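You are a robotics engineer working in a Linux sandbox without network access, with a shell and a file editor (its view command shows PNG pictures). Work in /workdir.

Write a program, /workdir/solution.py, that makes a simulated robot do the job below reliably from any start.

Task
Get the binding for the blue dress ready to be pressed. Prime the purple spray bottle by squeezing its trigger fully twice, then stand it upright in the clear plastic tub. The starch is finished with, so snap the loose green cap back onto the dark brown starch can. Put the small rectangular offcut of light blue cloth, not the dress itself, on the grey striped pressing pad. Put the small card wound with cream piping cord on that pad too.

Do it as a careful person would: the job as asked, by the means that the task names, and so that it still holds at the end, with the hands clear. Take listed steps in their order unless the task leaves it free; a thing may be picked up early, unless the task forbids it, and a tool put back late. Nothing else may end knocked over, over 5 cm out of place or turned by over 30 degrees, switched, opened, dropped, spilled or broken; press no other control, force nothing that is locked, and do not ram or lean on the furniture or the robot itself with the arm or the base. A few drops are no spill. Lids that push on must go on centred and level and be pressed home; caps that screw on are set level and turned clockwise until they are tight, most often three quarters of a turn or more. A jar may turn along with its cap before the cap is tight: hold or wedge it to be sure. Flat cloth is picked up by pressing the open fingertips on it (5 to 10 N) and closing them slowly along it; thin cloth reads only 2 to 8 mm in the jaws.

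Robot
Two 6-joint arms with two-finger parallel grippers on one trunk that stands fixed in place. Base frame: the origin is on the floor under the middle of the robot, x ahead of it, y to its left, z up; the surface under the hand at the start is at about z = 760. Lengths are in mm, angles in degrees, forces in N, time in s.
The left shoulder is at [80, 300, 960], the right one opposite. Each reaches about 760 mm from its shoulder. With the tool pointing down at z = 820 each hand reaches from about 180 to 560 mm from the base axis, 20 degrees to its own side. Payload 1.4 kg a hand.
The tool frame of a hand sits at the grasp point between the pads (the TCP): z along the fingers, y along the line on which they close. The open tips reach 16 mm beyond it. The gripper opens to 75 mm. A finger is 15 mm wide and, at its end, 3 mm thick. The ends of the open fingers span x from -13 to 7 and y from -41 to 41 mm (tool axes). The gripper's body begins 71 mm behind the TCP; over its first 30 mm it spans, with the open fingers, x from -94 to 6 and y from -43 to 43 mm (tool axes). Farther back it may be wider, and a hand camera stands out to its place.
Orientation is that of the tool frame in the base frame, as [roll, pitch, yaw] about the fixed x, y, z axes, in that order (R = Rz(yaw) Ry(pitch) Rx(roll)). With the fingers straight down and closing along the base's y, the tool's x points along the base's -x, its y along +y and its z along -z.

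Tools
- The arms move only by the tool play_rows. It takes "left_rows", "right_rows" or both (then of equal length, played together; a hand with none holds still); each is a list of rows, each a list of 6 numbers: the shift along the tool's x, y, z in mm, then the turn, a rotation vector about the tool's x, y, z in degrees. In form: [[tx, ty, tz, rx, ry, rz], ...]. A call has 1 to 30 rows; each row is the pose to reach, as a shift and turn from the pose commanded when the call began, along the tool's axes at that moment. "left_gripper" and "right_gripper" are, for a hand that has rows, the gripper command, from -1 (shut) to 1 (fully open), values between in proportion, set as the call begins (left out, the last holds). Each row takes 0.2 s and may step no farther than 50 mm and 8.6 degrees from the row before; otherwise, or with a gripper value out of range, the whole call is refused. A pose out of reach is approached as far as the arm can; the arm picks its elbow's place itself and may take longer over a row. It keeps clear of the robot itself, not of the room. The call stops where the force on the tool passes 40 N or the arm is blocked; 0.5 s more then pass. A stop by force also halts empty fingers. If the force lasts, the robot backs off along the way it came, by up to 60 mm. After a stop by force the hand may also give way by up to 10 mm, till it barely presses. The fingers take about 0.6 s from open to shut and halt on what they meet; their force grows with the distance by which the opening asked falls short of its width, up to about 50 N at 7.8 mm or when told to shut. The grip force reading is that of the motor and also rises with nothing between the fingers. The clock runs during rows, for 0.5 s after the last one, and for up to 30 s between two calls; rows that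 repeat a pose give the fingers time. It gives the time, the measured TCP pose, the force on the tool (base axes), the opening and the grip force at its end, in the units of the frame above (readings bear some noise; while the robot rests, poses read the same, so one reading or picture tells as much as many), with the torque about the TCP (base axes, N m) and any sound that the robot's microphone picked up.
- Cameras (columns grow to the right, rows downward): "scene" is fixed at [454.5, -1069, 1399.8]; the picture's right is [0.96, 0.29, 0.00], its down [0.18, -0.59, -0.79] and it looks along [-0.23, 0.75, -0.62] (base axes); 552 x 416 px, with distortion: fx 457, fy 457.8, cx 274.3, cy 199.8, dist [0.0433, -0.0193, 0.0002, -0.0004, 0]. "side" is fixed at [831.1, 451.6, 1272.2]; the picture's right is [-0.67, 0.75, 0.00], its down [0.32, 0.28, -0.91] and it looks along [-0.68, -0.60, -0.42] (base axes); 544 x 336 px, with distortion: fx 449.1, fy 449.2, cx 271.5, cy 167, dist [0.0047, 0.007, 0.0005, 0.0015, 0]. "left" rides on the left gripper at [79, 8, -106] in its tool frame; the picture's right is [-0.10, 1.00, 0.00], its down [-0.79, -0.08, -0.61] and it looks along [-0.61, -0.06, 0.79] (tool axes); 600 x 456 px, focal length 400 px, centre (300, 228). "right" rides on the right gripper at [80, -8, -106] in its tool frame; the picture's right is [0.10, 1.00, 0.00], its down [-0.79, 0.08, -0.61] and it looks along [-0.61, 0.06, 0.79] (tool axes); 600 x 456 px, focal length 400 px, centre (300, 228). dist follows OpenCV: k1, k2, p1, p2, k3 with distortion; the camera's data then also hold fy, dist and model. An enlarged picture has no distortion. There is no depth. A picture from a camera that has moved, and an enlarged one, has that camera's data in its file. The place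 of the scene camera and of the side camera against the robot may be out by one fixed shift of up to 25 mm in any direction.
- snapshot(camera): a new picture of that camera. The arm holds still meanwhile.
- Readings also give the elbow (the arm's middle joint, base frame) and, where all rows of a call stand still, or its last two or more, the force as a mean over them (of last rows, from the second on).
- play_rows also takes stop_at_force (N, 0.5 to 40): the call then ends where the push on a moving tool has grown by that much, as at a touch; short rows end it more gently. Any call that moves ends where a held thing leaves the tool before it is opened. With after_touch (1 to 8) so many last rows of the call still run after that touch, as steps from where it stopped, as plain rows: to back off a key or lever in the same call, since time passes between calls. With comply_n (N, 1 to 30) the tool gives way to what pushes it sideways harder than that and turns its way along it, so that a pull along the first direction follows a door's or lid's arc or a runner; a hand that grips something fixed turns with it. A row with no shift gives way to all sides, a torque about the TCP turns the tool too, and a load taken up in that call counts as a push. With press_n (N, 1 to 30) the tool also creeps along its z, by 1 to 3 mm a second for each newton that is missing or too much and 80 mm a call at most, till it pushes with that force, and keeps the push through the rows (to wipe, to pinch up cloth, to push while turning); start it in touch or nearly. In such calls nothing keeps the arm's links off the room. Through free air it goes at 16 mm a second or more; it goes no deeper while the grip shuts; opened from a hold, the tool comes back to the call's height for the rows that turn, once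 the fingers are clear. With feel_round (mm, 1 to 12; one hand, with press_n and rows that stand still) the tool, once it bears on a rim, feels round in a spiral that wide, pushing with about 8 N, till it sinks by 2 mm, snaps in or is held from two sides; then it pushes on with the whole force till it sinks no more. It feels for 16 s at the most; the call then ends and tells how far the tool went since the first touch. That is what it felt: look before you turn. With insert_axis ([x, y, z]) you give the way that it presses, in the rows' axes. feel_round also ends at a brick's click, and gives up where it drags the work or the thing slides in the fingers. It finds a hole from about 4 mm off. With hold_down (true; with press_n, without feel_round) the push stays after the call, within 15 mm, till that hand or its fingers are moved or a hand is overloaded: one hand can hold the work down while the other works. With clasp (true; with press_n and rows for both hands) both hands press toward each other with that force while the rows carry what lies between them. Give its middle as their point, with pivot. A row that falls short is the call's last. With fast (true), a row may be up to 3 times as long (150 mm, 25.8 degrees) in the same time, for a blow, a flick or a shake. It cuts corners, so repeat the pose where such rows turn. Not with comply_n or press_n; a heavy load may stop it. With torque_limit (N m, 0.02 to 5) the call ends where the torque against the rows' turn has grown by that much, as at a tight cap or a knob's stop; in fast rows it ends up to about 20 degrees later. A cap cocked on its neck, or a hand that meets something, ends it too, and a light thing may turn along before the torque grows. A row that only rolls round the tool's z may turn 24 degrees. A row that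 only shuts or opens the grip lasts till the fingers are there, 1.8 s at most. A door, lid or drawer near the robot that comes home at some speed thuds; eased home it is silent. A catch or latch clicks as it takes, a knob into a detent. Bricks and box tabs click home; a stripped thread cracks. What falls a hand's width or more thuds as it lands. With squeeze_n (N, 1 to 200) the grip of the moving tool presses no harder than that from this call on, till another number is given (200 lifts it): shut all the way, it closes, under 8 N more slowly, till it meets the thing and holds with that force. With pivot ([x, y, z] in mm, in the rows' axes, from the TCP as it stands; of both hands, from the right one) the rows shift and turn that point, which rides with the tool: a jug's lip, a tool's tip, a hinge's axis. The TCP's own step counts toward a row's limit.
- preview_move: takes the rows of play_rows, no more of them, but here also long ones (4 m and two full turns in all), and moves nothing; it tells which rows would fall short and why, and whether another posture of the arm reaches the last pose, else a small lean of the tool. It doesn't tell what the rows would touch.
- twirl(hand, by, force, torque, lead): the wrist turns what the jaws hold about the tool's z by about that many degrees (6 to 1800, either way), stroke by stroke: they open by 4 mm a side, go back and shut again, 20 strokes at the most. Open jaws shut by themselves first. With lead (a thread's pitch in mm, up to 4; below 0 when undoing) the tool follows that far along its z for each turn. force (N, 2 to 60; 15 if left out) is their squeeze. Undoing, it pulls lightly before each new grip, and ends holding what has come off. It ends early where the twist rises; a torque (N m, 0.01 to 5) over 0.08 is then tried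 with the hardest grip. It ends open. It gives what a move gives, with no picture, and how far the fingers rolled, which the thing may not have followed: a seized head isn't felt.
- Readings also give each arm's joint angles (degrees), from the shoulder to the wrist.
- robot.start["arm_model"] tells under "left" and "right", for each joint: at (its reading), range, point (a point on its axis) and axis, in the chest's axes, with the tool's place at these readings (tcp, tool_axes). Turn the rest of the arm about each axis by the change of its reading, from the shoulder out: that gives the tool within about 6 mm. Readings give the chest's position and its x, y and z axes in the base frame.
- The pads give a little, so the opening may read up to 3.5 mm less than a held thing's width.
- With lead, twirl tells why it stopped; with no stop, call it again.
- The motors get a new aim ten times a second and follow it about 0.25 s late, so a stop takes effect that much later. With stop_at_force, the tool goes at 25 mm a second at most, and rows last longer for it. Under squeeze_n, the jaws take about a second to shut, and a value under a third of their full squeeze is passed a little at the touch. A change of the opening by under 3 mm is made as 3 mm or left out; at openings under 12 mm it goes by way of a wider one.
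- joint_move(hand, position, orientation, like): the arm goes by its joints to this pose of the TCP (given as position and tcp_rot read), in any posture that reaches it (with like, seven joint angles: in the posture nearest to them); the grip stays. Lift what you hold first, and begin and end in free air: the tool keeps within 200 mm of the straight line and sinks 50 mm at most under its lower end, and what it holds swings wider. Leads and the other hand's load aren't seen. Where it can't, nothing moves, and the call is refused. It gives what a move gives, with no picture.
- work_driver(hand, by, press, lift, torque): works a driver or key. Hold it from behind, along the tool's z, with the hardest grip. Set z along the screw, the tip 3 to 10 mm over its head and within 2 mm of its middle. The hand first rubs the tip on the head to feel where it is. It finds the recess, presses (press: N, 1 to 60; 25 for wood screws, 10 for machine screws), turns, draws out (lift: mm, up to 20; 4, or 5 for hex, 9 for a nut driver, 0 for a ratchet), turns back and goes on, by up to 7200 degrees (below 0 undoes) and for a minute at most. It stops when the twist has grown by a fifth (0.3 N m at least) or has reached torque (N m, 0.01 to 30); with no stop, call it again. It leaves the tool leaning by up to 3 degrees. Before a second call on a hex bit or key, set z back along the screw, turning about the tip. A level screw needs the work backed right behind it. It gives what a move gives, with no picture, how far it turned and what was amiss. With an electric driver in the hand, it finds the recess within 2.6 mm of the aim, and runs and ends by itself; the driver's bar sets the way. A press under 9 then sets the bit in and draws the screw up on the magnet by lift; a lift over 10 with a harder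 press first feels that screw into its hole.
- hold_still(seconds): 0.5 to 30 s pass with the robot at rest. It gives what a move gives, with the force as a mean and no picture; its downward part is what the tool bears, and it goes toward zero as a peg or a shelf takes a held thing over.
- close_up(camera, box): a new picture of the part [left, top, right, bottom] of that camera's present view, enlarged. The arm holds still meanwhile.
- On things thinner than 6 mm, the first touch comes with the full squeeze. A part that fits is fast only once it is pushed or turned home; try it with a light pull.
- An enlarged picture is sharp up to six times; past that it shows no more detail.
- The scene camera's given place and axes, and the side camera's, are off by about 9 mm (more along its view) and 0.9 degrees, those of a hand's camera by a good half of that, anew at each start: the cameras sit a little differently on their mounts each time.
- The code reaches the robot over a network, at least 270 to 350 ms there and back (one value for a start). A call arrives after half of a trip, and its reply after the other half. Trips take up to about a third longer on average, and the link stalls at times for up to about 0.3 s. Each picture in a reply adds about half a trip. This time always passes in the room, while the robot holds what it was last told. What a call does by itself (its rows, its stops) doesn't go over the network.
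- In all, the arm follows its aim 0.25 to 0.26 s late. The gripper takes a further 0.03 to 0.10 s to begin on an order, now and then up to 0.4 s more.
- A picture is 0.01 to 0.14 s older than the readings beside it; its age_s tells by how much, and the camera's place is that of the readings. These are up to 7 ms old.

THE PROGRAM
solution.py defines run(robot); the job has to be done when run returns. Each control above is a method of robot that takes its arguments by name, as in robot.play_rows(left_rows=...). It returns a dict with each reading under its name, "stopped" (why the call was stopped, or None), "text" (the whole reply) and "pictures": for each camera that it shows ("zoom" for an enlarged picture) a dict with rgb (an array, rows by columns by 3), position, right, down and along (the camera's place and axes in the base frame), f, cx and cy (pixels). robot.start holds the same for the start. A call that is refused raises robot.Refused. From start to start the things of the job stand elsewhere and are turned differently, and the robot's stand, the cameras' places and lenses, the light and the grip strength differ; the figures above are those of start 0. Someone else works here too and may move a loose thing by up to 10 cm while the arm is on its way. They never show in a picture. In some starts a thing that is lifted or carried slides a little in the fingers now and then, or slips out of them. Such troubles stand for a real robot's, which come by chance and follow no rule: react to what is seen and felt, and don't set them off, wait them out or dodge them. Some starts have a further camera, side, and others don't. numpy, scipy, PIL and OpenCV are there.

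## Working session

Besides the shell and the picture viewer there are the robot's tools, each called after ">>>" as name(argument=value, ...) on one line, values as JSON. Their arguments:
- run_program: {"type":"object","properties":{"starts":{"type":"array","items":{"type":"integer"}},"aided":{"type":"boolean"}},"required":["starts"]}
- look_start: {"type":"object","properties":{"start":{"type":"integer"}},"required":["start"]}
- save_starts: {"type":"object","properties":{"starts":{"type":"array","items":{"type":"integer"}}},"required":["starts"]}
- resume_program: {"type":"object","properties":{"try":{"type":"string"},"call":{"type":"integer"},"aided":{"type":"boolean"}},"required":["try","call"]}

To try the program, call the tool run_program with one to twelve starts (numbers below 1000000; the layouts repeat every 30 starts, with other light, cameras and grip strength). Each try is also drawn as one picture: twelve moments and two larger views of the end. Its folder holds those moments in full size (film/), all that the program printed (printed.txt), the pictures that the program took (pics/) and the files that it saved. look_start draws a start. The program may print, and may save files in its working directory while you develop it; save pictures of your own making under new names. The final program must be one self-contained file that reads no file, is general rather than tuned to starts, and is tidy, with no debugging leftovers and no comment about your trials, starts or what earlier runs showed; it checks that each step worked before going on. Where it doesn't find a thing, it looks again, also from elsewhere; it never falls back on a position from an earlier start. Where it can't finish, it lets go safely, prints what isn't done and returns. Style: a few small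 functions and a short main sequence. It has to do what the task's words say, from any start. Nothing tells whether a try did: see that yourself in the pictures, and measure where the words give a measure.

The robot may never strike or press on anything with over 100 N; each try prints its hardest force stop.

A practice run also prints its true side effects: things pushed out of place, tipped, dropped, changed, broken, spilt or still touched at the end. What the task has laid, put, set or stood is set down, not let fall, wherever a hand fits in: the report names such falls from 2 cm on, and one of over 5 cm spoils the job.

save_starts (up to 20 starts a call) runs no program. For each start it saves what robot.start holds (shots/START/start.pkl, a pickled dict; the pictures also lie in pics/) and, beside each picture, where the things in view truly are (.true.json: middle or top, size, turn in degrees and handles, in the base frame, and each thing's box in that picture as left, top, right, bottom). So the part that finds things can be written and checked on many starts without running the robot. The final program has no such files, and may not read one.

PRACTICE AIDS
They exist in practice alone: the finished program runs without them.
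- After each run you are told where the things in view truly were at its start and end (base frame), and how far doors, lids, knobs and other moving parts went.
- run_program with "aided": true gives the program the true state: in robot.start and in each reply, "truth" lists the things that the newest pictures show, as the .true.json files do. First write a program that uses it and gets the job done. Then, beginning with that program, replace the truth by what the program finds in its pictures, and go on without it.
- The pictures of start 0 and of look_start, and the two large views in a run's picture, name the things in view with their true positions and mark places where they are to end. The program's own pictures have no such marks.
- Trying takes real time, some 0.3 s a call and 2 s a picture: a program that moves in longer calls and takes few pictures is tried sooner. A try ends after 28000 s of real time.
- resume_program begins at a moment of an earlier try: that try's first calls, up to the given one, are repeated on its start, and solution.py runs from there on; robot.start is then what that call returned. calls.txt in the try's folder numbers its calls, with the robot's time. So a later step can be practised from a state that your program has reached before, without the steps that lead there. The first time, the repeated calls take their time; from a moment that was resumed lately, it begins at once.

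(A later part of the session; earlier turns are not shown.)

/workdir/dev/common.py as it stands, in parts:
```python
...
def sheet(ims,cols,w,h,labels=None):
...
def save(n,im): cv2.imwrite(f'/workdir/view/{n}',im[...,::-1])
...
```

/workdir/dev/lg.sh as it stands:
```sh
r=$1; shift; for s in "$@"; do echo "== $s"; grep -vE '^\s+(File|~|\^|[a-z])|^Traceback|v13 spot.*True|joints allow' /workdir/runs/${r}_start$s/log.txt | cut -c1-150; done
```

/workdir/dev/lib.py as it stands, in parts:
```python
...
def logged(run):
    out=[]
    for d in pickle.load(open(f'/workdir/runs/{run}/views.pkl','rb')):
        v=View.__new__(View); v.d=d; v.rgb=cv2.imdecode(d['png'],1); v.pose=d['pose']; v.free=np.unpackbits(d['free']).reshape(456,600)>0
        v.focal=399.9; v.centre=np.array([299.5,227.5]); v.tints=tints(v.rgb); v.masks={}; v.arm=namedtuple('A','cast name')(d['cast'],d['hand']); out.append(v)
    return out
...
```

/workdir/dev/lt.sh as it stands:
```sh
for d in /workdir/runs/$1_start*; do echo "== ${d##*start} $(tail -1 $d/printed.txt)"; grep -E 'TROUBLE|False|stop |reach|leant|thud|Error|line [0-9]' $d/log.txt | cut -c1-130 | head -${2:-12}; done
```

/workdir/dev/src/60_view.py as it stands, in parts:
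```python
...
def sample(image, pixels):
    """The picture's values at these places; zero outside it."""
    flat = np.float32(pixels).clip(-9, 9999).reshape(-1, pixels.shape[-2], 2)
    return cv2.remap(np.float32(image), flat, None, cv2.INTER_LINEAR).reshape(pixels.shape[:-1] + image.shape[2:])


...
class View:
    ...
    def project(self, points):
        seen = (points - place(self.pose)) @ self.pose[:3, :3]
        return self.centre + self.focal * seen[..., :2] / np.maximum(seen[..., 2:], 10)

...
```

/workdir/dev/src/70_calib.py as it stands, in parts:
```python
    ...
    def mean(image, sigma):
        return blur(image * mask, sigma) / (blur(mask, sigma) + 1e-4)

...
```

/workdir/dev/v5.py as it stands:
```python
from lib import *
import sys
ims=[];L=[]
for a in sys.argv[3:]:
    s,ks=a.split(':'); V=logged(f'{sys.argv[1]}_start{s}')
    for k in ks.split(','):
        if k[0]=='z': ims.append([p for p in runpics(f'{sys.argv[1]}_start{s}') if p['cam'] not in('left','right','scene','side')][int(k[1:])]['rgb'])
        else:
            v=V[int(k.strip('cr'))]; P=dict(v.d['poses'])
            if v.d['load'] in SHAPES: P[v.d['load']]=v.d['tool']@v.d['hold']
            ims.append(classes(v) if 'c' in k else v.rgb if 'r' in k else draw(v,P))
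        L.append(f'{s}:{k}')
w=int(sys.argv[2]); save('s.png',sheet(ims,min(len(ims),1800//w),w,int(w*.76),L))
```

>>> run_program(starts=[90,98,101,103,104,105,106,107,109,110,111,112])

```text
start 90: the program ran to its end; ended at 407 s after 185 calls; force stops 0; side effects: none; picture: runs/017_start90/film.png
truly, at the start (base frame, mm): small spray bottle middle [378.0, -247.0, 861.0], turned 22.0 degrees; small spray bottle trigger middle [350.0, -258.0, 918.0], turned to -0.0 degrees (shut 0.0, open 20.0); notions tub top [453.0, -127.0, 764.0], turned -49.0 degrees; starch can middle [223.0, -211.0, 823.0], turned 21.0 degrees; blue offcut middle [355.0, -501.0, 761.0], its own corners [[250.0, -482.0, 761.0], [372.0, -597.0, 767.0], [451.0, -527.0, 760.0], [330.0, -411.0, 760.0]], 100% lying open; pressing pad top [122.0, -560.0, 781.0], turned -45.0 degrees; card of piping cord middle [250.0, -399.0, 775.0], turned 129.0 degrees; spray button middle [223.0, -211.0, 891.0], slid to -0.0 (shut 0.0, open 2.0); starch can cap middle [304.0, -177.0, 777.0], turned -135.0 degrees; pressing pad middle [122.0, -560.0, 772.0], turned -45.0 degrees; notions tub middle [453.0, -127.0, 785.0], turned -45.0 degrees; marker pen middle [636.0, 141.0, 769.0], turned -135.0 degrees
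truly, at the end (base frame, mm): small spray bottle middle [436.0, -126.0, 865.0], turned -15.0 degrees; small spray bottle trigger middle [407.0, -118.0, 921.0], turned to -0.0 degrees (shut 0.0, open 20.0); starch can middle [223.0, -211.0, 823.0], turned 21.0 degrees; blue offcut middle [152.0, -581.0, 785.0], its own corners [[75.0, -557.0, 782.0], [213.0, -570.0, 780.0], [216.0, -561.0, 783.0], [122.0, -520.0, 781.0]], 54% lying open; pressing pad top [122.0, -560.0, 781.0], turned -45.0 degrees; card of piping cord middle [11.0, -508.0, 797.0], turned 129.0 degrees; spray button middle [223.0, -211.0, 891.0], slid to -0.0 (shut 0.0, open 2.0); starch can cap middle [223.0, -211.0, 884.0], turned -91.0 degrees; pressing pad middle [122.0, -560.0, 772.0], turned -45.0 degrees; notions tub middle [453.0, -127.0, 785.0], turned -45.0 degrees
truly, parts that move: small spray bottle trigger turns from 0 (shut) to 20 (open) degrees: -0 at the start, -0 to 20 on the way, -0 at the end; spray button slides from 0 (shut) to 2 (open) mm: -0 at the start, -0 to -0 on the way, -0 at the end; top desk pedestal drawer slides from 0 (shut) to 455 (open) mm: 0 at the start, 0 to 0 on the way, 0 at the end; bobbin cover slides from 0 (shut) to 38 (open) mm: 0 at the start, 0 to 0 on the way, 0 at the end; start button slides from 0 (shut) to 2 (open) mm: -0 at the start, -0 to -0 on the way, -0 at the end; presser foot lever turns from 0 (shut) to 20 (open) degrees: 14 at the start, 14 to 14 on the way, 14 at the end; stitch length dial turns from 0 (shut) to 180 (open) degrees: 0 at the start, 0 to 0 on the way, 0 at the end; stitch pattern dial turns from 0 (shut) to 90 (open) degrees: 0 at the start, 0 to 0 on the way, 0 at the end
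All done.

start 98: the program ran to its end; ended at 406 s after 191 calls; force stops 0; side effects: none; picture: runs/017_start98/film.png
truly, at the start (base frame, mm): small spray bottle middle [394.0, 113.0, 861.0], turned -168.0 degrees; small spray bottle trigger middle [423.0, 119.0, 918.0], turned to -0.0 degrees (shut 0.0, open 20.0); notions tub top [360.0, 230.0, 764.0], turned -4.0 degrees; starch can middle [444.0, 18.0, 823.0], turned -41.0 degrees; blue offcut middle [555.0, -104.0, 761.0], its own corners [[468.0, -164.0, 761.0], [635.0, -159.0, 767.0], [641.0, -54.0, 760.0], [474.0, -57.0, 760.0]], 100% lying open; pressing pad top [433.0, -310.0, 781.0], turned 0.0 degrees; card of piping cord middle [364.0, -102.0, 775.0], turned -161.0 degrees; spray button middle [444.0, 18.0, 891.0], slid to -0.0 (shut 0.0, open 2.0); marker pen middle [300.0, 550.0, 769.0], turned -90.0 degrees; starch can cap middle [290.0, 90.0, 777.0], turned -90.0 degrees; notions tub middle [360.0, 230.0, 785.0], turned 0.0 degrees; pressing pad middle [433.0, -310.0, 772.0], turned 0.0 degrees; purple clip jaw middle [300.0, 748.0, 772.0], turned to -0.0 degrees (shut 0.0, open 32.0); fabric clip middle [300.0, 747.0, 764.0], turned -90.0 degrees; sewing pin middle [510.0, 715.0, 761.0], turned 78.0 degrees; empty bobbin middle [300.0, 850.0, 766.0], turned -90.0 degrees
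truly, at the end (base frame, mm): small spray bottle middle [371.0, 228.0, 865.0], turned 179.0 degrees; small spray bottle trigger middle [401.0, 228.0, 921.0], turned to -0.0 degrees (shut 0.0, open 20.0); notions tub top [360.0, 230.0, 763.0], turned -4.0 degrees; starch can middle [444.0, 18.0, 823.0], turned -41.0 degrees; blue offcut middle [482.0, -309.0, 785.0], its own corners [[412.0, -381.0, 794.0], [461.0, -235.0, 780.0], [563.0, -262.0, 782.0], [439.0, -296.0, 781.0]], 65% lying open; pressing pad top [433.0, -310.0, 781.0], turned 0.0 degrees; card of piping cord middle [359.0, -275.0, 795.0], turned -160.0 degrees; notions tub middle [360.0, 230.0, 785.0], turned 0.0 degrees; pressing pad middle [433.0, -310.0, 772.0], turned 0.0 degrees; marker pen middle [300.0, 550.0, 769.0], turned -90.0 degrees; starch can cap middle [444.0, 18.0, 884.0], turned -134.0 degrees
truly, parts that move: small spray bottle trigger turns from 0 (shut) to 20 (open) degrees: -0 at the start, -0 to 20 on the way, -0 at the end; spray button slides from 0 (shut) to 2 (open) mm: -0 at the start, -0 to -0 on the way, -0 at the end; purple clip jaw turns from 0 (shut) to 32 (open) degrees: -0 at the start, -0 to -0 on the way, -0 at the end; bobbin cover slides from 0 (shut) to 38 (open) mm: 0 at the start, 0 to 0 on the way, 0 at the end; presser foot lever turns from 0 (shut) to 20 (open) degrees: 14 at the start, 14 to 14 on the way, 14 at the end; reverse lever slides from 0 (shut) to 12 (open) mm: -0 at the start, -0 to -0 on the way, -0 at the end; stitch length dial turns from 0 (shut) to 180 (open) degrees: 0 at the start, 0 to 0 on the way, 0 at the end; stitch pattern dial turns from 0 (shut) to 90 (open) degrees: 0 at the start, 0 to 0 on the way, 0 at the end
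All done.

start 101: the program ran to its end; ended at 407 s after 196 calls; force stops 0; side effects: none; picture: runs/017_start101/film.png
truly, at the start (base frame, mm): small spray bottle middle [530.0, 55.0, 861.0], turned 86.0 degrees; small spray bottle trigger middle [528.0, 25.0, 918.0], turned to -0.0 degrees (shut 0.0, open 20.0); notions tub top [460.0, 280.0, 764.0], turned -4.0 degrees; starch can middle [357.0, -1.0, 823.0], turned 131.0 degrees; blue offcut middle [655.0, -54.0, 761.0], its own corners [[568.0, -114.0, 761.0], [735.0, -109.0, 767.0], [741.0, -4.0, 760.0], [574.0, -7.0, 760.0]], 100% lying open; pressing pad top [533.0, -260.0, 781.0], turned 0.0 degrees; card of piping cord middle [524.0, -58.0, 775.0], turned -86.0 degrees; spray button middle [357.0, -1.0, 891.0], slid to -0.0 (shut 0.0, open 2.0); starch can cap middle [390.0, 140.0, 777.0], turned -90.0 degrees; notions tub middle [460.0, 280.0, 785.0], turned 0.0 degrees; pressing pad middle [533.0, -260.0, 772.0], turned 0.0 degrees
truly, at the end (base frame, mm): small spray bottle middle [449.0, 275.0, 865.0], turned -1.0 degrees; small spray bottle trigger middle [419.0, 275.0, 921.0], turned to -0.0 degrees (shut 0.0, open 20.0); notions tub top [460.0, 280.0, 763.0], turned -4.0 degrees; starch can middle [355.0, 0.0, 823.0], turned 131.0 degrees; blue offcut middle [579.0, -258.0, 790.0], its own corners [[506.0, -307.0, 786.0], [623.0, -213.0, 781.0], [585.0, -205.0, 786.0], [531.0, -235.0, 781.0]], 45% lying open; pressing pad top [533.0, -260.0, 781.0], turned 0.0 degrees; card of piping cord middle [463.0, -225.0, 795.0], turned -86.0 degrees; spray button middle [355.0, 0.0, 891.0], slid to -0.0 (shut 0.0, open 2.0); starch can cap middle [355.0, 0.0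, 884.0], turned -134.0 degrees; notions tub middle [460.0, 280.0, 785.0], turned 0.0 degrees; pressing pad middle [533.0, -260.0, 772.0], turned 0.0 degrees
truly, parts that move: small spray bottle trigger turns from 0 (shut) to 20 (open) degrees: -0 at the start, -0 to 20 on the way, -0 at the end; spray button slides from 0 (shut) to 2 (open) mm: -0 at the start, -0 to -0 on the way, -0 at the end; top desk pedestal drawer slides from 0 (shut) to 455 (open) mm: 0 at the start, 0 to 0 on the way, 0 at the end; bobbin cover slides from 0 (shut) to 38 (open) mm: 0 at the start, 0 to 0 on the way, 0 at the end; start button slides from 0 (shut) to 2 (open) mm: -0 at the start, -0 to -0 on the way, -0 at the end; presser foot lever turns from 0 (shut) to 20 (open) degrees: 14.1 at the start, 14.1 to 14.1 on the way, 14.1 at the end; middle desk pedestal drawer slides from 0 (shut) to 455 (open) mm: 0 at the start, 0 to 0 on the way, 0 at the end; stitch length dial turns from 0 (shut) to 180 (open) degrees: 0 at the start, 0 to 0 on the way, 0 at the end
All done.

start 103: the program ran to its end; ended at 476 s after 207 calls; force stops 0; side effects: none; picture: runs/017_start103/film.png
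truly, at the start (base frame, mm): small spray bottle middle [477.0, -59.0, 861.0], turned 91.0 degrees; small spray bottle trigger middle [478.0, -89.0, 918.0], turned to -0.0 degrees (shut 0.0, open 20.0); notions tub top [460.0, 180.0, 764.0], turned -4.0 degrees; starch can middle [391.0, -41.0, 823.0], turned 152.0 degrees; blue offcut middle [655.0, -154.0, 761.0], its own corners [[568.0, -214.0, 761.0], [735.0, -209.0, 767.0], [741.0, -104.0, 760.0], [574.0, -107.0, 760.0]], 100% lying open; pressing pad top [533.0, -360.0, 781.0], turned 0.0 degrees; card of piping cord middle [389.0, -147.0, 775.0], turned -72.0 degrees; spray button middle [391.0, -41.0, 891.0], slid to -0.0 (shut 0.0, open 2.0); starch can cap middle [390.0, 40.0, 777.0], turned -90.0 degrees; notions tub middle [460.0, 180.0, 785.0], turned 0.0 degrees; pressing pad middle [533.0, -360.0, 772.0], turned 0.0 degrees
truly, at the end (base frame, mm): small spray bottle middle [476.0, 174.0, 865.0], turned 179.0 degrees; small spray bottle trigger middle [506.0, 174.0, 921.0], turned to -0.0 degrees (shut 0.0, open 20.0); notions tub top [460.0, 180.0, 763.0], turned -4.0 degrees; starch can middle [392.0, -40.0, 823.0], turned 152.0 degrees; blue offcut middle [576.0, -385.0, 788.0], its own corners [[536.0, -463.0, 796.0], [590.0, -327.0, 781.0], [572.0, -303.0, 780.0], [540.0, -381.0, 782.0]], 51% lying open; pressing pad top [533.0, -360.0, 781.0], turned 0.0 degrees; card of piping cord middle [461.0, -328.0, 795.0], turned -106.0 degrees; spray button middle [392.0, -40.0, 891.0], slid to -0.0 (shut 0.0, open 2.0); starch can cap middle [392.0, -40.0, 884.0], turned -75.0 degrees; marker pen middle [400.0, 500.0, 769.0], turned -90.0 degrees; notions tub middle [460.0, 180.0, 785.0],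 turned 0.0 degrees; pressing pad middle [533.0, -360.0, 772.0], turned 0.0 degrees
truly, parts that move: small spray bottle trigger turns from 0 (shut) to 20 (open) degrees: -0 at the start, -0 to 20 on the way, -0 at the end; spray button slides from 0 (shut) to 2 (open) mm: -0 at the start, -0 to -0 on the way, -0 at the end; top desk pedestal drawer slides from 0 (shut) to 455 (open) mm: 0 at the start, 0 to 0 on the way, 0 at the end; bobbin cover slides from 0 (shut) to 38 (open) mm: 0 at the start, 0 to 0 on the way, 0 at the end; start button slides from 0 (shut) to 2 (open) mm: -0 at the start, -0 to -0 on the way, -0 at the end; stitch length dial turns from 0 (shut) to 180 (open) degrees: 0 at the start, 0 to 0 on the way, 0 at the end
All done.

start 104: the program ran to its end; ended at 378 s after 177 calls; force stops 0; side effects: none; picture: runs/017_start104/film.png
truly, at the start (base frame, mm): small spray bottle middle [489.0, 164.0, 861.0], turned 8.0 degrees; small spray bottle trigger middle [459.0, 160.0, 918.0], turned to -0.0 degrees (shut 0.0, open 20.0); notions tub top [460.0, 280.0, 764.0], turned -4.0 degrees; starch can middle [379.0, 53.0, 823.0], turned 131.0 degrees; blue offcut middle [655.0, -54.0, 761.0], its own corners [[568.0, -114.0, 761.0], [735.0, -109.0, 767.0], [741.0, -4.0, 760.0], [574.0, -7.0, 760.0]], 100% lying open; pressing pad top [533.0, -260.0, 781.0], turned 0.0 degrees; card of piping cord middle [476.0, 55.0, 775.0], turned -148.0 degrees; marker pen middle [400.0, 600.0, 769.0], turned -90.0 degrees; starch can cap middle [390.0, 140.0, 777.0], turned -90.0 degrees; notions tub middle [460.0, 280.0, 785.0], turned 0.0 degrees; pressing pad middle [533.0, -260.0, 772.0], turned 0.0 degrees
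truly, at the end (base frame, mm): small spray bottle middle [456.0, 279.0, 865.0], turned 0.0 degrees; small spray bottle trigger middle [426.0, 278.0, 921.0], turned to -0.0 degrees (shut 0.0, open 20.0); notions tub top [460.0, 280.0, 763.0], turned -4.0 degrees; starch can middle [380.0, 52.0, 823.0], turned 132.0 degrees; blue offcut middle [583.0, -262.0, 787.0], its own corners [[501.0, -307.0, 783.0], [616.0, -194.0, 780.0], [621.0, -197.0, 782.0], [529.0, -264.0, 782.0]], 51% lying open; pressing pad top [533.0, -260.0, 781.0], turned 0.0 degrees; card of piping cord middle [458.0, -228.0, 795.0], turned -144.0 degrees; starch can cap middle [380.0, 52.0, 884.0], turned -132.0 degrees; notions tub middle [460.0, 280.0, 785.0], turned 0.0 degrees; pressing pad middle [533.0, -260.0, 772.0], turned 0.0 degrees
truly, parts that move: small spray bottle trigger turns from 0 (shut) to 20 (open) degrees: -0 at the start, -0 to 20 on the way, -0 at the end; spray button slides from 0 (shut) to 2 (open) mm: -0 at the start, -0 to -0 on the way, -0 at the end; bobbin cover slides from 0 (shut) to 38 (open) mm: 0 at the start, 0 to 0 on the way, 0 at the end; start button slides from 0 (shut) to 2 (open) mm: -0 at the start, -0 to -0 on the way, -0 at the end; presser foot lever turns from 0 (shut) to 20 (open) degrees: 14 at the start, 14 to 14 on the way, 14 at the end; reverse lever slides from 0 (shut) to 12 (open) mm: -0 at the start, -0 to -0 on the way, -0 at the end; stitch length dial turns from 0 (shut) to 180 (open) degrees: 0 at the start, 0 to 0 on the way, 0 at the end
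All done.

start 105: the program ran to its end; ended at 169 s after 60 calls; force stops 0; side effects: none; picture: runs/017_start105/film.png
truly, at the start (base frame, mm): small spray bottle middle [441.0, 177.0, 861.0], turned -178.0 degrees; small spray bottle trigger middle [471.0, 179.0, 918.0], turned to -0.0 degrees (shut 0.0, open 20.0); notions tub top [410.0, 280.0, 764.0], turned -4.0 degrees; starch can middle [387.0, 38.0, 823.0], turned 127.0 degrees; blue offcut middle [604.0, -53.0, 762.0], its own corners [[515.0, -109.0, 761.0], [682.0, -109.0, 767.0], [690.0, -5.0, 760.0], [532.0, -8.0, 782.0]], 100% lying open; pressing pad top [483.0, -260.0, 781.0], turned 0.0 degrees; card of piping cord middle [498.0, -34.0, 775.0], turned -110.0 degrees; spray button middle [387.0, 38.0, 891.0], slid to -0.0 (shut 0.0, open 2.0); starch can cap middle [340.0, 140.0, 777.0], turned -90.0 degrees; notions tub middle [410.0, 280.0, 785.0], turned 0.0 degrees; pressing pad middle [483.0, -260.0, 772.0], turned 0.0 degrees; marker pen middle [350.0, 600.0, 769.0], turned -90.0 degrees
truly, at the end (base frame, mm): small spray bottle middle [441.0, 177.0, 861.0], turned -178.0 degrees; small spray bottle trigger middle [471.0, 179.0, 918.0], turned to -0.0 degrees (shut 0.0, open 20.0); starch can middle [387.0, 38.0, 823.0], turned 127.0 degrees; blue offcut middle [604.0, -53.0, 762.0], its own corners [[515.0, -109.0, 761.0], [682.0, -109.0, 767.0], [690.0, -5.0, 760.0], [532.0, -8.0, 782.0]], 100% lying open; pressing pad top [483.0, -260.0, 781.0], turned 0.0 degrees; card of piping cord middle [498.0, -34.0, 775.0], turned -110.0 degrees; starch can cap middle [340.0, 140.0, 777.0], turned -90.0 degrees; notions tub middle [410.0, 280.0, 785.0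], turned 0.0 degrees; spray button middle [387.0, 38.0, 891.0], slid to -0.0 (shut 0.0, open 2.0); pressing pad middle [483.0, -260.0, 772.0], turned 0.0 degrees; marker pen middle [350.0, 600.0, 769.0], turned -90.0 degrees
truly, parts that move: small spray bottle trigger turns from 0 (shut) to 20 (open) degrees: -0 at the start, -0 to -0 on the way, -0 at the end; spray button slides from 0 (shut) to 2 (open) mm: -0 at the start, -0 to -0 on the way, -0 at the end; purple clip jaw turns from 0 (shut) to 32 (open) degrees: -0 at the start, -0 to -0 on the way, -0 at the end; start button slides from 0 (shut) to 2 (open) mm: -0 at the start, -0 to -0 on the way, -0 at the end
Trouble: the offcut was not found.
Not done: priming the spray bottle; standing the spray bottle in the tub; capping the starch can; putting the offcut on the pad; putting the card of cord on the pad.

start 106: the program ran to its end; ended at 411 s after 189 calls; force stops 0; side effects: none; picture: runs/017_start106/film.png
truly, at the start (base frame, mm): small spray bottle middle [455.0, 171.0, 861.0], turned 0.0 degrees; small spray bottle trigger middle [425.0, 171.0, 918.0], turned to -0.0 degrees (shut 0.0, open 20.0); notions tub top [410.0, 280.0, 764.0], turned -4.0 degrees; starch can middle [438.0, 59.0, 823.0], turned 177.0 degrees; blue offcut middle [605.0, -54.0, 761.0], its own corners [[518.0, -114.0, 761.0], [685.0, -109.0, 767.0], [691.0, -4.0, 760.0], [524.0, -7.0, 760.0]], 100% lying open; pressing pad top [483.0, -260.0, 781.0], turned 0.0 degrees; card of piping cord middle [339.0, -22.0, 775.0], turned 175.0 degrees; spray button middle [438.0, 59.0, 891.0], slid to -0.0 (shut 0.0, open 2.0); starch can cap middle [340.0, 140.0, 777.0], turned -90.0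 degrees; marker pen middle [350.0, 600.0, 769.0], turned -90.0 degrees; notions tub middle [410.0, 280.0, 785.0], turned 0.0 degrees; pressing pad middle [483.0, -260.0, 772.0], turned 0.0 degrees
truly, at the end (base frame, mm): small spray bottle middle [403.0, 277.0, 865.0], turned 0.0 degrees; small spray bottle trigger middle [373.0, 277.0, 921.0], turned to -0.0 degrees (shut 0.0, open 20.0); notions tub top [410.0, 280.0, 763.0], turned -4.0 degrees; starch can middle [438.0, 59.0, 823.0], turned 177.0 degrees; blue offcut middle [531.0, -267.0, 790.0], its own corners [[457.0, -311.0, 797.0], [559.0, -223.0, 781.0], [549.0, -204.0, 783.0], [479.0, -241.0, 781.0]], 52% lying open; pressing pad top [483.0, -260.0, 781.0], turned 0.0 degrees; card of piping cord middle [414.0, -219.0, 795.0], turned 112.0 degrees; notions tub middle [410.0, 280.0, 785.0], turned 0.0 degrees; starch can cap middle [438.0, 59.0, 884.0], turned -150.0 degrees; pressing pad middle [483.0, -260.0, 772.0], turned 0.0 degrees; marker pen middle [350.0, 600.0, 769.0], turned -90.0 degrees
truly, parts that move: small spray bottle trigger turns from 0 (shut) to 20 (open) degrees: -0 at the start, -0 to 20 on the way, -0 at the end; spray button slides from 0 (shut) to 2 (open) mm: -0 at the start, -0 to -0 on the way, -0 at the end; bobbin cover slides from 0 (shut) to 38 (open) mm: 0 at the start, 0 to 0 on the way, 0 at the end; needle slides from 0 (shut) to 29 (open) mm: 2.7 at the start, 2.7 to 2.7 on the way, 2.7 at the end; stitch length dial turns from 0 (shut) to 180 (open) degrees: 0 at the start, 0 to 0 on the way, 0 at the end; presser foot lever turns from 0 (shut) to 20 (open) degrees: 14 at the start, 14 to 14 on the way, 14 at the end
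Trouble: the fingers missed the card.
All done.

start 107: the program ran to its end; ended at 400 s after 200 calls; force stops 0; side effects: none; picture: runs/017_start107/film.png
truly, at the start (base frame, mm): small spray bottle middle [478.0, 163.0, 861.0], turned -10.0 degrees; small spray bottle trigger middle [448.0, 169.0, 918.0], turned to -0.0 degrees (shut 0.0, open 20.0); notions tub top [460.0, 280.0, 764.0], turned -4.0 degrees; starch can middle [449.0, 59.0, 823.0], turned 50.0 degrees; blue offcut middle [655.0, -54.0, 761.0], its own corners [[568.0, -114.0, 761.0], [735.0, -109.0, 767.0], [741.0, -4.0, 760.0], [574.0, -7.0, 760.0]], 100% lying open; pressing pad top [533.0, -260.0, 781.0], turned 0.0 degrees; card of piping cord middle [527.0, -36.0, 775.0], turned -14.0 degrees; spray button middle [449.0, 59.0, 891.0], slid to -0.0 (shut 0.0, open 2.0); starch can cap middle [390.0, 140.0, 777.0], turned -90.0 degrees; marker pen middle [400.0, 600.0, 769.0], turned -90.0 degrees; notions tub middle [460.0, 280.0, 785.0], turned 0.0 degrees; pressing pad middle [533.0, -260.0, 772.0], turned 0.0 degrees
truly, at the end (base frame, mm): small spray bottle middle [452.0, 277.0, 865.0], turned 0.0 degrees; small spray bottle trigger middle [422.0, 277.0, 921.0], turned to -0.0 degrees (shut 0.0, open 20.0); notions tub top [460.0, 280.0, 763.0], turned -4.0 degrees; starch can middle [448.0, 60.0, 823.0], turned 50.0 degrees; blue offcut middle [590.0, -268.0, 788.0], its own corners [[526.0, -293.0, 782.0], [622.0, -219.0, 781.0], [620.0, -193.0, 780.0], [566.0, -250.0, 781.0]], 54% lying open; pressing pad top [533.0, -260.0, 781.0], turned 0.0 degrees; card of piping cord middle [495.0, -221.0, 795.0], turned -14.0 degrees; notions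 tub middle [460.0, 280.0, 785.0], turned 0.0 degrees; spray button middle [448.0, 60.0, 891.0], slid to -0.0 (shut 0.0, open 2.0); starch can cap middle [448.0, 60.0, 884.0], turned -74.0 degrees; pressing pad middle [533.0, -260.0, 772.0], turned 0.0 degrees
truly, parts that move: small spray bottle trigger turns from 0 (shut) to 20 (open) degrees: -0 at the start, -0 to 20 on the way, -0 at the end; spray button slides from 0 (shut) to 2 (open) mm: -0 at the start, -0 to -0 on the way, -0 at the end; top desk pedestal drawer slides from 0 (shut) to 455 (open) mm: 0 at the start, 0 to 0 on the way, 0 at the end; bobbin cover slides from 0 (shut) to 38 (open) mm: 0 at the start, 0 to 0 on the way, 0 at the end; start button slides from 0 (shut) to 2 (open) mm: -0 at the start, -0 to -0 on the way, -0 at the end; presser foot lever turns from 0 (shut) to 20 (open) degrees: 15.2 at the start, 15.2 to 15.2 on the way, 15.2 at the end; stitch length dial turns from 0 (shut) to 180 (open) degrees: 0 at the start, 0 to 0 on the way, 0 at the end
All done.

start 109: the program ran to its end; ended at 404 s after 180 calls; force stops 0; side effects: none; picture: runs/017_start109/film.png
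truly, at the start (base frame, mm): small spray bottle middle [481.0, 66.0, 861.0], turned -11.0 degrees; small spray bottle trigger middle [452.0, 71.0, 918.0], turned to -0.0 degrees (shut 0.0, open 20.0); notions tub top [410.0, 180.0, 764.0], turned -4.0 degrees; starch can middle [320.0, -58.0, 823.0], turned 25.0 degrees; blue offcut middle [605.0, -154.0, 761.0], its own corners [[518.0, -214.0, 761.0], [685.0, -209.0, 767.0], [691.0, -104.0, 760.0], [524.0, -107.0, 760.0]], 100% lying open; pressing pad top [483.0, -360.0, 781.0], turned 0.0 degrees; card of piping cord middle [451.0, -99.0, 775.0], turned 0.0 degrees; spray button middle [320.0, -58.0, 891.0], slid to -0.0 (shut 0.0, open 2.0); starch can cap middle [340.0, 40.0, 777.0], turned -90.0 degrees; notions tub middle [410.0, 180.0, 785.0], turned 0.0 degrees; pressing pad middle [483.0, -360.0, 772.0], turned 0.0 degrees; marker pen middle [350.0, 500.0, 769.0], turned -90.0 degrees
truly, at the end (base frame, mm): small spray bottle middle [401.0, 176.0, 865.0], turned 0.0 degrees; small spray bottle trigger middle [371.0, 176.0, 921.0], turned to -0.0 degrees (shut 0.0, open 20.0); notions tub top [410.0, 180.0, 763.0], turned -4.0 degrees; starch can middle [321.0, -59.0, 823.0], turned 25.0 degrees; blue offcut middle [537.0, -375.0, 787.0], its own corners [[469.0, -430.0, 784.0], [590.0, -322.0, 781.0], [550.0, -295.0, 780.0], [490.0, -375.0, 782.0]], 60% lying open; pressing pad top [483.0, -360.0, 781.0], turned 0.0 degrees; card of piping cord middle [411.0, -322.0, 795.0], turned 0.0 degrees; starch can cap middle [321.0, -59.0, 884.0], turned -119.0 degrees; notions tub middle [410.0, 180.0, 785.0], turned 0.0 degrees; marker pen middle [350.0, 500.0, 769.0], turned -90.0 degrees; pressing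 pad middle [483.0, -360.0, 772.0], turned 0.0 degrees
truly, parts that move: small spray bottle trigger turns from 0 (shut) to 20 (open) degrees: -0 at the start, -0 to 20 on the way, -0 at the end; spray button slides from 0 (shut) to 2 (open) mm: -0 at the start, -0 to -0 on the way, -0 at the end; top desk pedestal drawer slides from 0 (shut) to 455 (open) mm: 0 at the start, 0 to 0 on the way, 0 at the end; bobbin cover slides from 0 (shut) to 38 (open) mm: 0 at the start, 0 to 0 on the way, 0 at the end; start button slides from 0 (shut) to 2 (open) mm: -0 at the start, -0 to -0 on the way, -0 at the end; middle desk pedestal drawer slides from 0 (shut) to 455 (open) mm: 0 at the start, 0 to 0 on the way, 0 at the end; stitch length dial turns from 0 (shut) to 180 (open) degrees: 0 at the start, 0 to 0 on the way, 0 at the end
All done.

start 110: the program ran to its end; ended at 422 s after 200 calls; force stops 0; side effects: none; picture: runs/017_start110/film.png
truly, at the start (base frame, mm): small spray bottle middle [495.0, 55.0, 861.0], turned 99.0 degrees; small spray bottle trigger middle [499.0, 25.0, 918.0], turned to -0.0 degrees (shut 0.0, open 20.0); notions tub top [460.0, 280.0, 764.0], turned -4.0 degrees; starch can middle [415.0, 44.0, 823.0], turned 71.0 degrees; blue offcut middle [655.0, -54.0, 761.0], its own corners [[568.0, -114.0, 761.0], [735.0, -109.0, 767.0], [741.0, -4.0, 760.0], [574.0, -7.0, 760.0]], 100% lying open; pressing pad top [533.0, -260.0, 781.0], turned 0.0 degrees; card of piping cord middle [422.0, -61.0, 775.0], turned 91.0 degrees; spray button middle [415.0, 44.0, 891.0], slid to -0.0 (shut 0.0, open 2.0); starch can cap middle [390.0, 140.0, 777.0], turned -90.0 degrees; notions tub middle [460.0,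 280.0, 785.0], turned 0.0 degrees; pressing pad middle [533.0, -260.0, 772.0], turned 0.0 degrees
truly, at the end (base frame, mm): small spray bottle middle [472.0, 281.0, 865.0], turned -180.0 degrees; small spray bottle trigger middle [502.0, 281.0, 921.0], turned to -0.0 degrees (shut 0.0, open 20.0); notions tub top [460.0, 280.0, 763.0], turned -4.0 degrees; starch can middle [415.0, 44.0, 823.0], turned 71.0 degrees; blue offcut middle [591.0, -265.0, 788.0], its own corners [[510.0, -297.0, 806.0], [584.0, -194.0, 780.0], [667.0, -233.0, 783.0], [560.0, -238.0, 781.0]], 59% lying open; pressing pad top [533.0, -260.0, 781.0], turned 0.0 degrees; card of piping cord middle [464.0, -227.0, 795.0], turned 92.0 degrees; spray button middle [415.0, 44.0, 891.0], slid to -0.0 (shut 0.0, open 2.0); starch can cap middle [415.0, 44.0, 884.0], turned -75.0 degrees; notions tub middle [460.0, 280.0, 785.0], turned 0.0 degrees; pressing pad middle [533.0, -260.0, 772.0], turned 0.0 degrees
truly, parts that move: small spray bottle trigger turns from 0 (shut) to 20 (open) degrees: -0 at the start, -0 to 20 on the way, -0 at the end; spray button slides from 0 (shut) to 2 (open) mm: -0 at the start, -0 to -0 on the way, -0 at the end; top desk pedestal drawer slides from 0 (shut) to 455 (open) mm: 0 at the start, 0 to 0 on the way, 0 at the end; presser foot lever turns from 0 (shut) to 20 (open) degrees: 14 at the start, 14 to 14 on the way, 14 at the end
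All done.

start 111: the program ran to its end; ended at 395 s after 197 calls; force stops 0; side effects: none; picture: runs/017_start111/film.png
truly, at the start (base frame, mm): small spray bottle middle [467.0, 72.0, 861.0], turned 23.0 degrees; small spray bottle trigger middle [440.0, 61.0, 918.0], turned to -0.0 degrees (shut 0.0, open 20.0); notions tub top [410.0, 180.0, 764.0], turned -4.0 degrees; starch can middle [453.0, -63.0, 823.0], turned 145.0 degrees; blue offcut middle [605.0, -154.0, 761.0], its own corners [[518.0, -214.0, 761.0], [685.0, -209.0, 767.0], [691.0, -104.0, 760.0], [524.0, -107.0, 760.0]], 100% lying open; pressing pad top [483.0, -360.0, 781.0], turned 0.0 degrees; card of piping cord middle [341.0, -81.0, 775.0], turned 125.0 degrees; spray button middle [453.0, -63.0, 891.0], slid to -0.0 (shut 0.0, open 2.0); marker pen middle [350.0, 500.0, 769.0], turned -90.0 degrees; starch can cap middle [340.0, 40.0, 777.0], turned -90.0 degrees; pressing pad middle [483.0, -360.0, 772.0], turned 0.0 degrees; purple clip jaw middle [350.0, 698.0, 772.0], turned to -0.0 degrees (shut 0.0, open 32.0); fabric clip middle [350.0, 697.0, 764.0], turned -90.0 degrees; notions tub middle [410.0, 180.0, 785.0], turned 0.0 degrees
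truly, at the end (base frame, mm): small spray bottle middle [402.0, 175.0, 865.0], turned 0.0 degrees; small spray bottle trigger middle [372.0, 175.0, 921.0], turned to -0.0 degrees (shut 0.0, open 20.0); starch can middle [453.0, -63.0, 823.0], turned 145.0 degrees; blue offcut middle [536.0, -367.0, 787.0], its own corners [[466.0, -431.0, 796.0], [546.0, -292.0, 780.0], [567.0, -294.0, 782.0], [502.0, -375.0, 782.0]], 46% lying open; pressing pad top [483.0, -360.0, 781.0], turned 0.0 degrees; card of piping cord middle [410.0, -323.0, 795.0], turned 95.0 degrees; notions tub middle [410.0, 180.0, 785.0], turned 0.0 degrees; marker pen middle [350.0, 500.0, 769.0], turned -90.0 degrees; spray button middle [453.0, -63.0, 891.0], slid to -0.0 (shut 0.0, open 2.0); starch can cap middle [453.0, -63.0, 884.0], turned -121.0 degrees; pressing pad middle [483.0, -360.0, 772.0], turned 0.0 degrees
truly, parts that move: small spray bottle trigger turns from 0 (shut) to 20 (open) degrees: -0 at the start, -0 to 20 on the way, -0 at the end; spray button slides from 0 (shut) to 2 (open) mm: -0 at the start, -0 to -0 on the way, -0 at the end; purple clip jaw turns from 0 (shut) to 32 (open) degrees: -0 at the start, -0 to -0 on the way, -0 at the end; bobbin cover slides from 0 (shut) to 38 (open) mm: 0 at the start, 0 to 0 on the way, 0 at the end; start button slides from 0 (shut) to 2 (open) mm: -0 at the start, -0 to -0 on the way, -0 at the end; stitch length dial turns from 0 (shut) to 180 (open) degrees: 0 at the start, 0 to 0 on the way, 0 at the end
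All done.

start 112: the program ran to its end; ended at 410 s after 191 calls; force stops 0; side effects: none; picture: runs/017_start112/film.png
truly, at the start (base frame, mm): small spray bottle middle [457.0, 151.0, 861.0], turned 135.0 degrees; small spray bottle trigger middle [478.0, 130.0, 918.0], turned to -0.0 degrees (shut 0.0, open 20.0); notions tub top [410.0, 280.0, 764.0], turned -4.0 degrees; starch can middle [379.0, 3.0, 823.0], turned -95.0 degrees; blue offcut middle [605.0, -54.0, 761.0], its own corners [[518.0, -113.0, 761.0], [685.0, -109.0, 767.0], [691.0, -4.0, 760.0], [524.0, -7.0, 760.0]], 100% lying open; pressing pad top [483.0, -260.0, 781.0], turned 0.0 degrees; card of piping cord middle [461.0, -30.0, 775.0], turned 97.0 degrees; spray button middle [379.0, 3.0, 891.0], slid to -0.0 (shut 0.0, open 2.0); marker pen middle [350.0, 600.0, 769.0], turned -90.0 degrees; starch can cap middle [340.0, 140.0, 777.0], turned -90.0 degrees; notions tub middle [410.0, 280.0, 785.0], turned 0.0 degrees; pressing pad middle [483.0, -260.0, 772.0], turned 0.0 degrees; purple clip jaw middle [350.0, 798.0, 772.0], turned to -0.0 degrees (shut 0.0, open 32.0); fabric clip middle [350.0, 798.0, 764.0], turned -90.0 degrees
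truly, at the end (base frame, mm): small spray bottle middle [419.0, 276.0, 865.0], turned 179.0 degrees; small spray bottle trigger middle [449.0, 276.0, 921.0], turned to -0.0 degrees (shut 0.0, open 20.0); notions tub top [410.0, 280.0, 763.0], turned -4.0 degrees; starch can middle [379.0, 3.0, 823.0], turned -96.0 degrees; blue offcut middle [535.0, -258.0, 788.0], its own corners [[464.0, -320.0, 786.0], [521.0, -190.0, 780.0], [622.0, -223.0, 783.0], [486.0, -237.0, 781.0]], 62% lying open; pressing pad top [483.0, -260.0, 781.0], turned 0.0 degrees; card of piping cord middle [412.0, -225.0, 795.0], turned 97.0 degrees; notions tub middle [410.0, 280.0, 785.0], turned 0.0 degrees; starch can cap middle [379.0, 3.0, 884.0], turned -94.0 degrees; pressing pad middle [483.0, -260.0, 772.0], turned 0.0 degrees; marker pen middle [350.0, 600.0, 769.0], turned -90.0 degrees
truly, parts that move: small spray bottle trigger turns from 0 (shut) to 20 (open) degrees: -0 at the start, -0 to 20 on the way, -0 at the end; spray button slides from 0 (shut) to 2 (open) mm: -0 at the start, -0 to -0 on the way, -0 at the end; purple clip jaw turns from 0 (shut) to 32 (open) degrees: -0 at the start, -0 to -0 on the way, -0 at the end; bobbin cover slides from 0 (shut) to 38 (open) mm: 0 at the start, 0 to 0 on the way, 0 at the end; start button slides from 0 (shut) to 2 (open) mm: -0 at the start, -0 to -0 on the way, -0 at the end; presser foot lever turns from 0 (shut) to 20 (open) degrees: 14 at the start, 14 to 14 on the way, 14 at the end; stitch length dial turns from 0 (shut) to 180 (open) degrees: 0 at the start, 0 to 0 on the way, 0 at the end
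All done.
```

```bash
cd /workdir/dev; bash lt.sh 017 8; bash lg.sh 017 105 | tail -22; python v5.py 017 450 105:14r,14c,15r,15c,16r,16c,17r,17c
```

```text
== 101 All done.
208 v30 glance left tub False [465.3 272.9 760. ] y-0 l0.0 (0, 0)
== 103 All done.
214 v28 glance left bottle False [464.3 -47.  762.3] y164 l0.6 (76, 255)
262 v34 glance left tub False [456.3 180.1 760. ] y-0 l0.0 (0, 0)
== 104 All done.
163 v25 glance left tub False [457.3 280.5 760. ] y0 l0.0 (0, 0)
== 105 Not done: priming the spray bottle; standing the spray bottle in the tub; capping the starch can; putting the offcut on the pad; putting the card of cord on the pad.
71 v13 spot offcut 14 False 
95 v15 spot offcut 2 False 
105 v17 spot offcut 4 False 
108 v18 spot offcut 5 False 
118 v19 spot offcut 6 False 
128 v20 spot offcut 7 False 
133 v21 spot offcut 8 False 
139 v22 spot offcut 9 False 
== 106 All done.
162 v25 glance left tub False [404.7 272.6 760. ] y-1 l0.0 (0, 0)
349 TROUBLE in pick_up the fingers missed the card
== 107 All done.
191 v30 glance left tub False [453.  282.7 760. ] y1 l0.0 (0, 0)
== 109 All done.
183 v25 glance left tub False [409.2 182.7 760. ] y0 l0.0 (0, 0)
== 110 All done.
209 v30 glance left tub False [457.1 278.1 760. ] y0 l0.0 (0, 0)
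== 111 All done.
194 v30 glance left tub False [409.3 179.  760. ] y0 l0.0 (0, 0)
== 112 All done.
188 v30 glance left tub False [404.8 279.3 760. ] y-0 l0.0 (0, 0)
== 90 All done.
160 v25 glance right tub False [ 438.6 -133.3  760. ] y134 l0.0 (0, 0)
234 v37 glance right can False [ 211.1 -213.8  759.7] y-0 l0.0 (26, 104)
238 v38 glance right can False [ 210.9 -213.8  759.9] y-0 l0.0 (13, 94)
330 v45 glance right card False [ 239.3 -404.7  760.1] y129 l0.0 (13, 101)
394 v53 spot pad 2 False 
== 98 All done.
191 v30 glance left tub False [353.4 227.1 760. ] y179 l0.0 (0, 0)
== 105
71 v13 spot offcut 14 False 
95 v15 spot offcut 2 False 
105 v17 spot offcut 4 False 
108 v18 spot offcut 5 False 
118 v19 spot offcut 6 False 
128 v20 spot offcut 7 False 
133 v21 spot offcut 8 False 
139 v22 spot offcut 9 False 
150 v23 spot offcut 10 False 
160 v24 spot offcut 11 False 
166 v25 spot offcut 12 False 
166 TROUBLE in locate the offcut was not found
169 end; cpu 20
```

View /workdir/view/s.png

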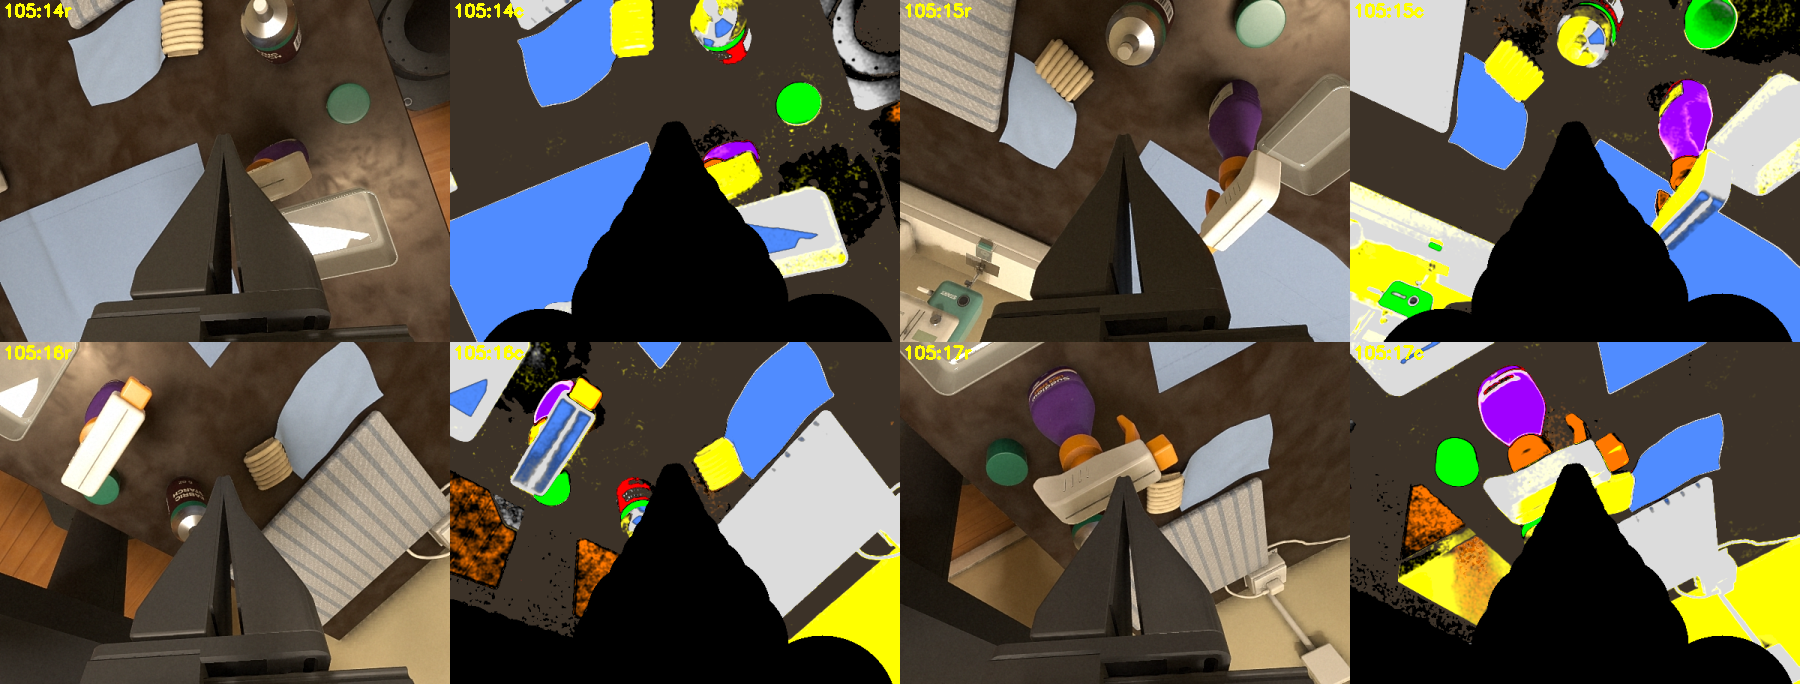

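```bash
cd /workdir/dev; cat > v6.py <<'EOF'
from lib import *
import sys,os
ims=[];L=[]
for d in sorted(glob.glob(f'/workdir/runs/{sys.argv[1]}_start*')):
    V=logged(os.path.basename(d)); c=V[-1].d['offcut']
    if c is None: continue
    c=c.mean(0); best=None
    for v in V[-8:]:
        G=np.stack(np.meshgrid(np.linspace(-130,130,300),np.linspace(130,-130,300),[0]),-1)[:,:,0]+c
        px=v.project(G); s=sample(v.free,px).mean()
        if best is None or s>best[0]: best=(s,np.uint8(sample(v.rgb,px)))
    ims.append(best[1]); L.append(d.split('start')[1])
save('s.png',sheet(ims,6,300,300,L))
EOF
python v6.py 017; bash lg.sh 017 106 | tail -22;  bash lg.sh 017 103 | sed -n 10,26p
```

```text
301   grip 1.9 31.7
326 v43 spot offcut 2 True [ 514.4 -274.5  781. ] 8400
326 v43 spot pad 2 True [ 469.9 -268.6  760. ] y-1 l0.0
326 ## lay_offcut True
326 plan card right tilt 10 [  56.   33.   21.  -61.    7. -107.] [ 397.1 -230.1  781. ] y-65 l0.0
333 v44 glance right card True [329.3 -29.7 756. ] y-6 l0.1 (91, 102)
338 v45 glance right card True [327.2 -31.1 756.4] y-5 l0.1 (45, 92)
345   grip 65.7 11.6
349 TROUBLE in pick_up the fingers missed the card
360 v47 spot card 2 True [330.9 -29.5 760. ] y-6 l0.0
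360 v47 spot pad 2 True [ 471.8 -266.5  760. ] y-1 l0.0
360 plan card right tilt 10 [  55.   33.   21.  -61.    7. -107.] [ 398.8 -228.3  781. ] y-66 l0.0
366 v48 glance right card True [328.6 -30.3 755.8] y-6 l0.0 (87, 99)
371 v49 glance right card True [327.8 -31.1 756.9] y-6 l0.0 (46, 91)
376   grip 64.6 8.4
383 v50 hold card 64.6 [-5.9 -0.  20.2] [ 397.6 -227.4  795.7] y-66 l0.1 (46, 91)
384 v51 hold card 64.6 [-5.9 -0.  20.2] [ 397.  -227.7  795.5] y-66 l0.1 (46, 91)
387 v51 hold card 64.2 [-5.9 -0.  20.2] [ 399.6 -226.9  777.1] y-66 l0.4 
403 v53 spot card 2 True [ 401.5 -226.8  777.6] y-69 l0.0
403 v53 spot pad 2 True [ 470.6 -268.8  760. ] y-1 l0.0
403 ## lay_card True
411 end; cpu 37
140 v19 glance left bottle True [466.8 -49.8 762.8] y165 l0.3 (212, 266)
145 v20 glance left bottle True [466.2 -49.8 763.1] y165 l0.2 (229, 314)
152    heard: click
152   grip 52.8 28.1
154 v21 glance left bottle True [466.8 -50.3 762.5] y164 l0.3 (233, 310)
157    heard: click
157   grip 52.1 28.6
158 v22 glance left bottle True [471.  -50.9 762.7] y165 l0.3 (237, 314)
180 v24 spot bottle 2 True [469.4 -49.1 759.8] y163 l0.0
180 ## prime_bottle True
201 v26 spot tub 2 True [456.3 180.1 760. ] y-0 l0.0
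201 plan bottle left tilt 50 [-45.  30.  -4. -73. -19. -18.] [456.3 180.1 764. ] y180 l0.0
210 v27 glance left bottle True [464.7 -46.8 763. ] y163 l0.1 (75, 183)
214 v28 glance left bottle False [464.3 -47.  762.3] y164 l0.6 (76, 255)
230 v30 spot bottle 2 True [469.3 -49.6 759.8] y162 l0.0
230 plan bottle left tilt 50 [-45.  30.  -4. -73. -19. -18.] [456.3 180.1 764. ] y180 l0.0
243 v31 glance left bottle True [465.  -46.7 762.9] y164 l0.1 (79, 186)
```

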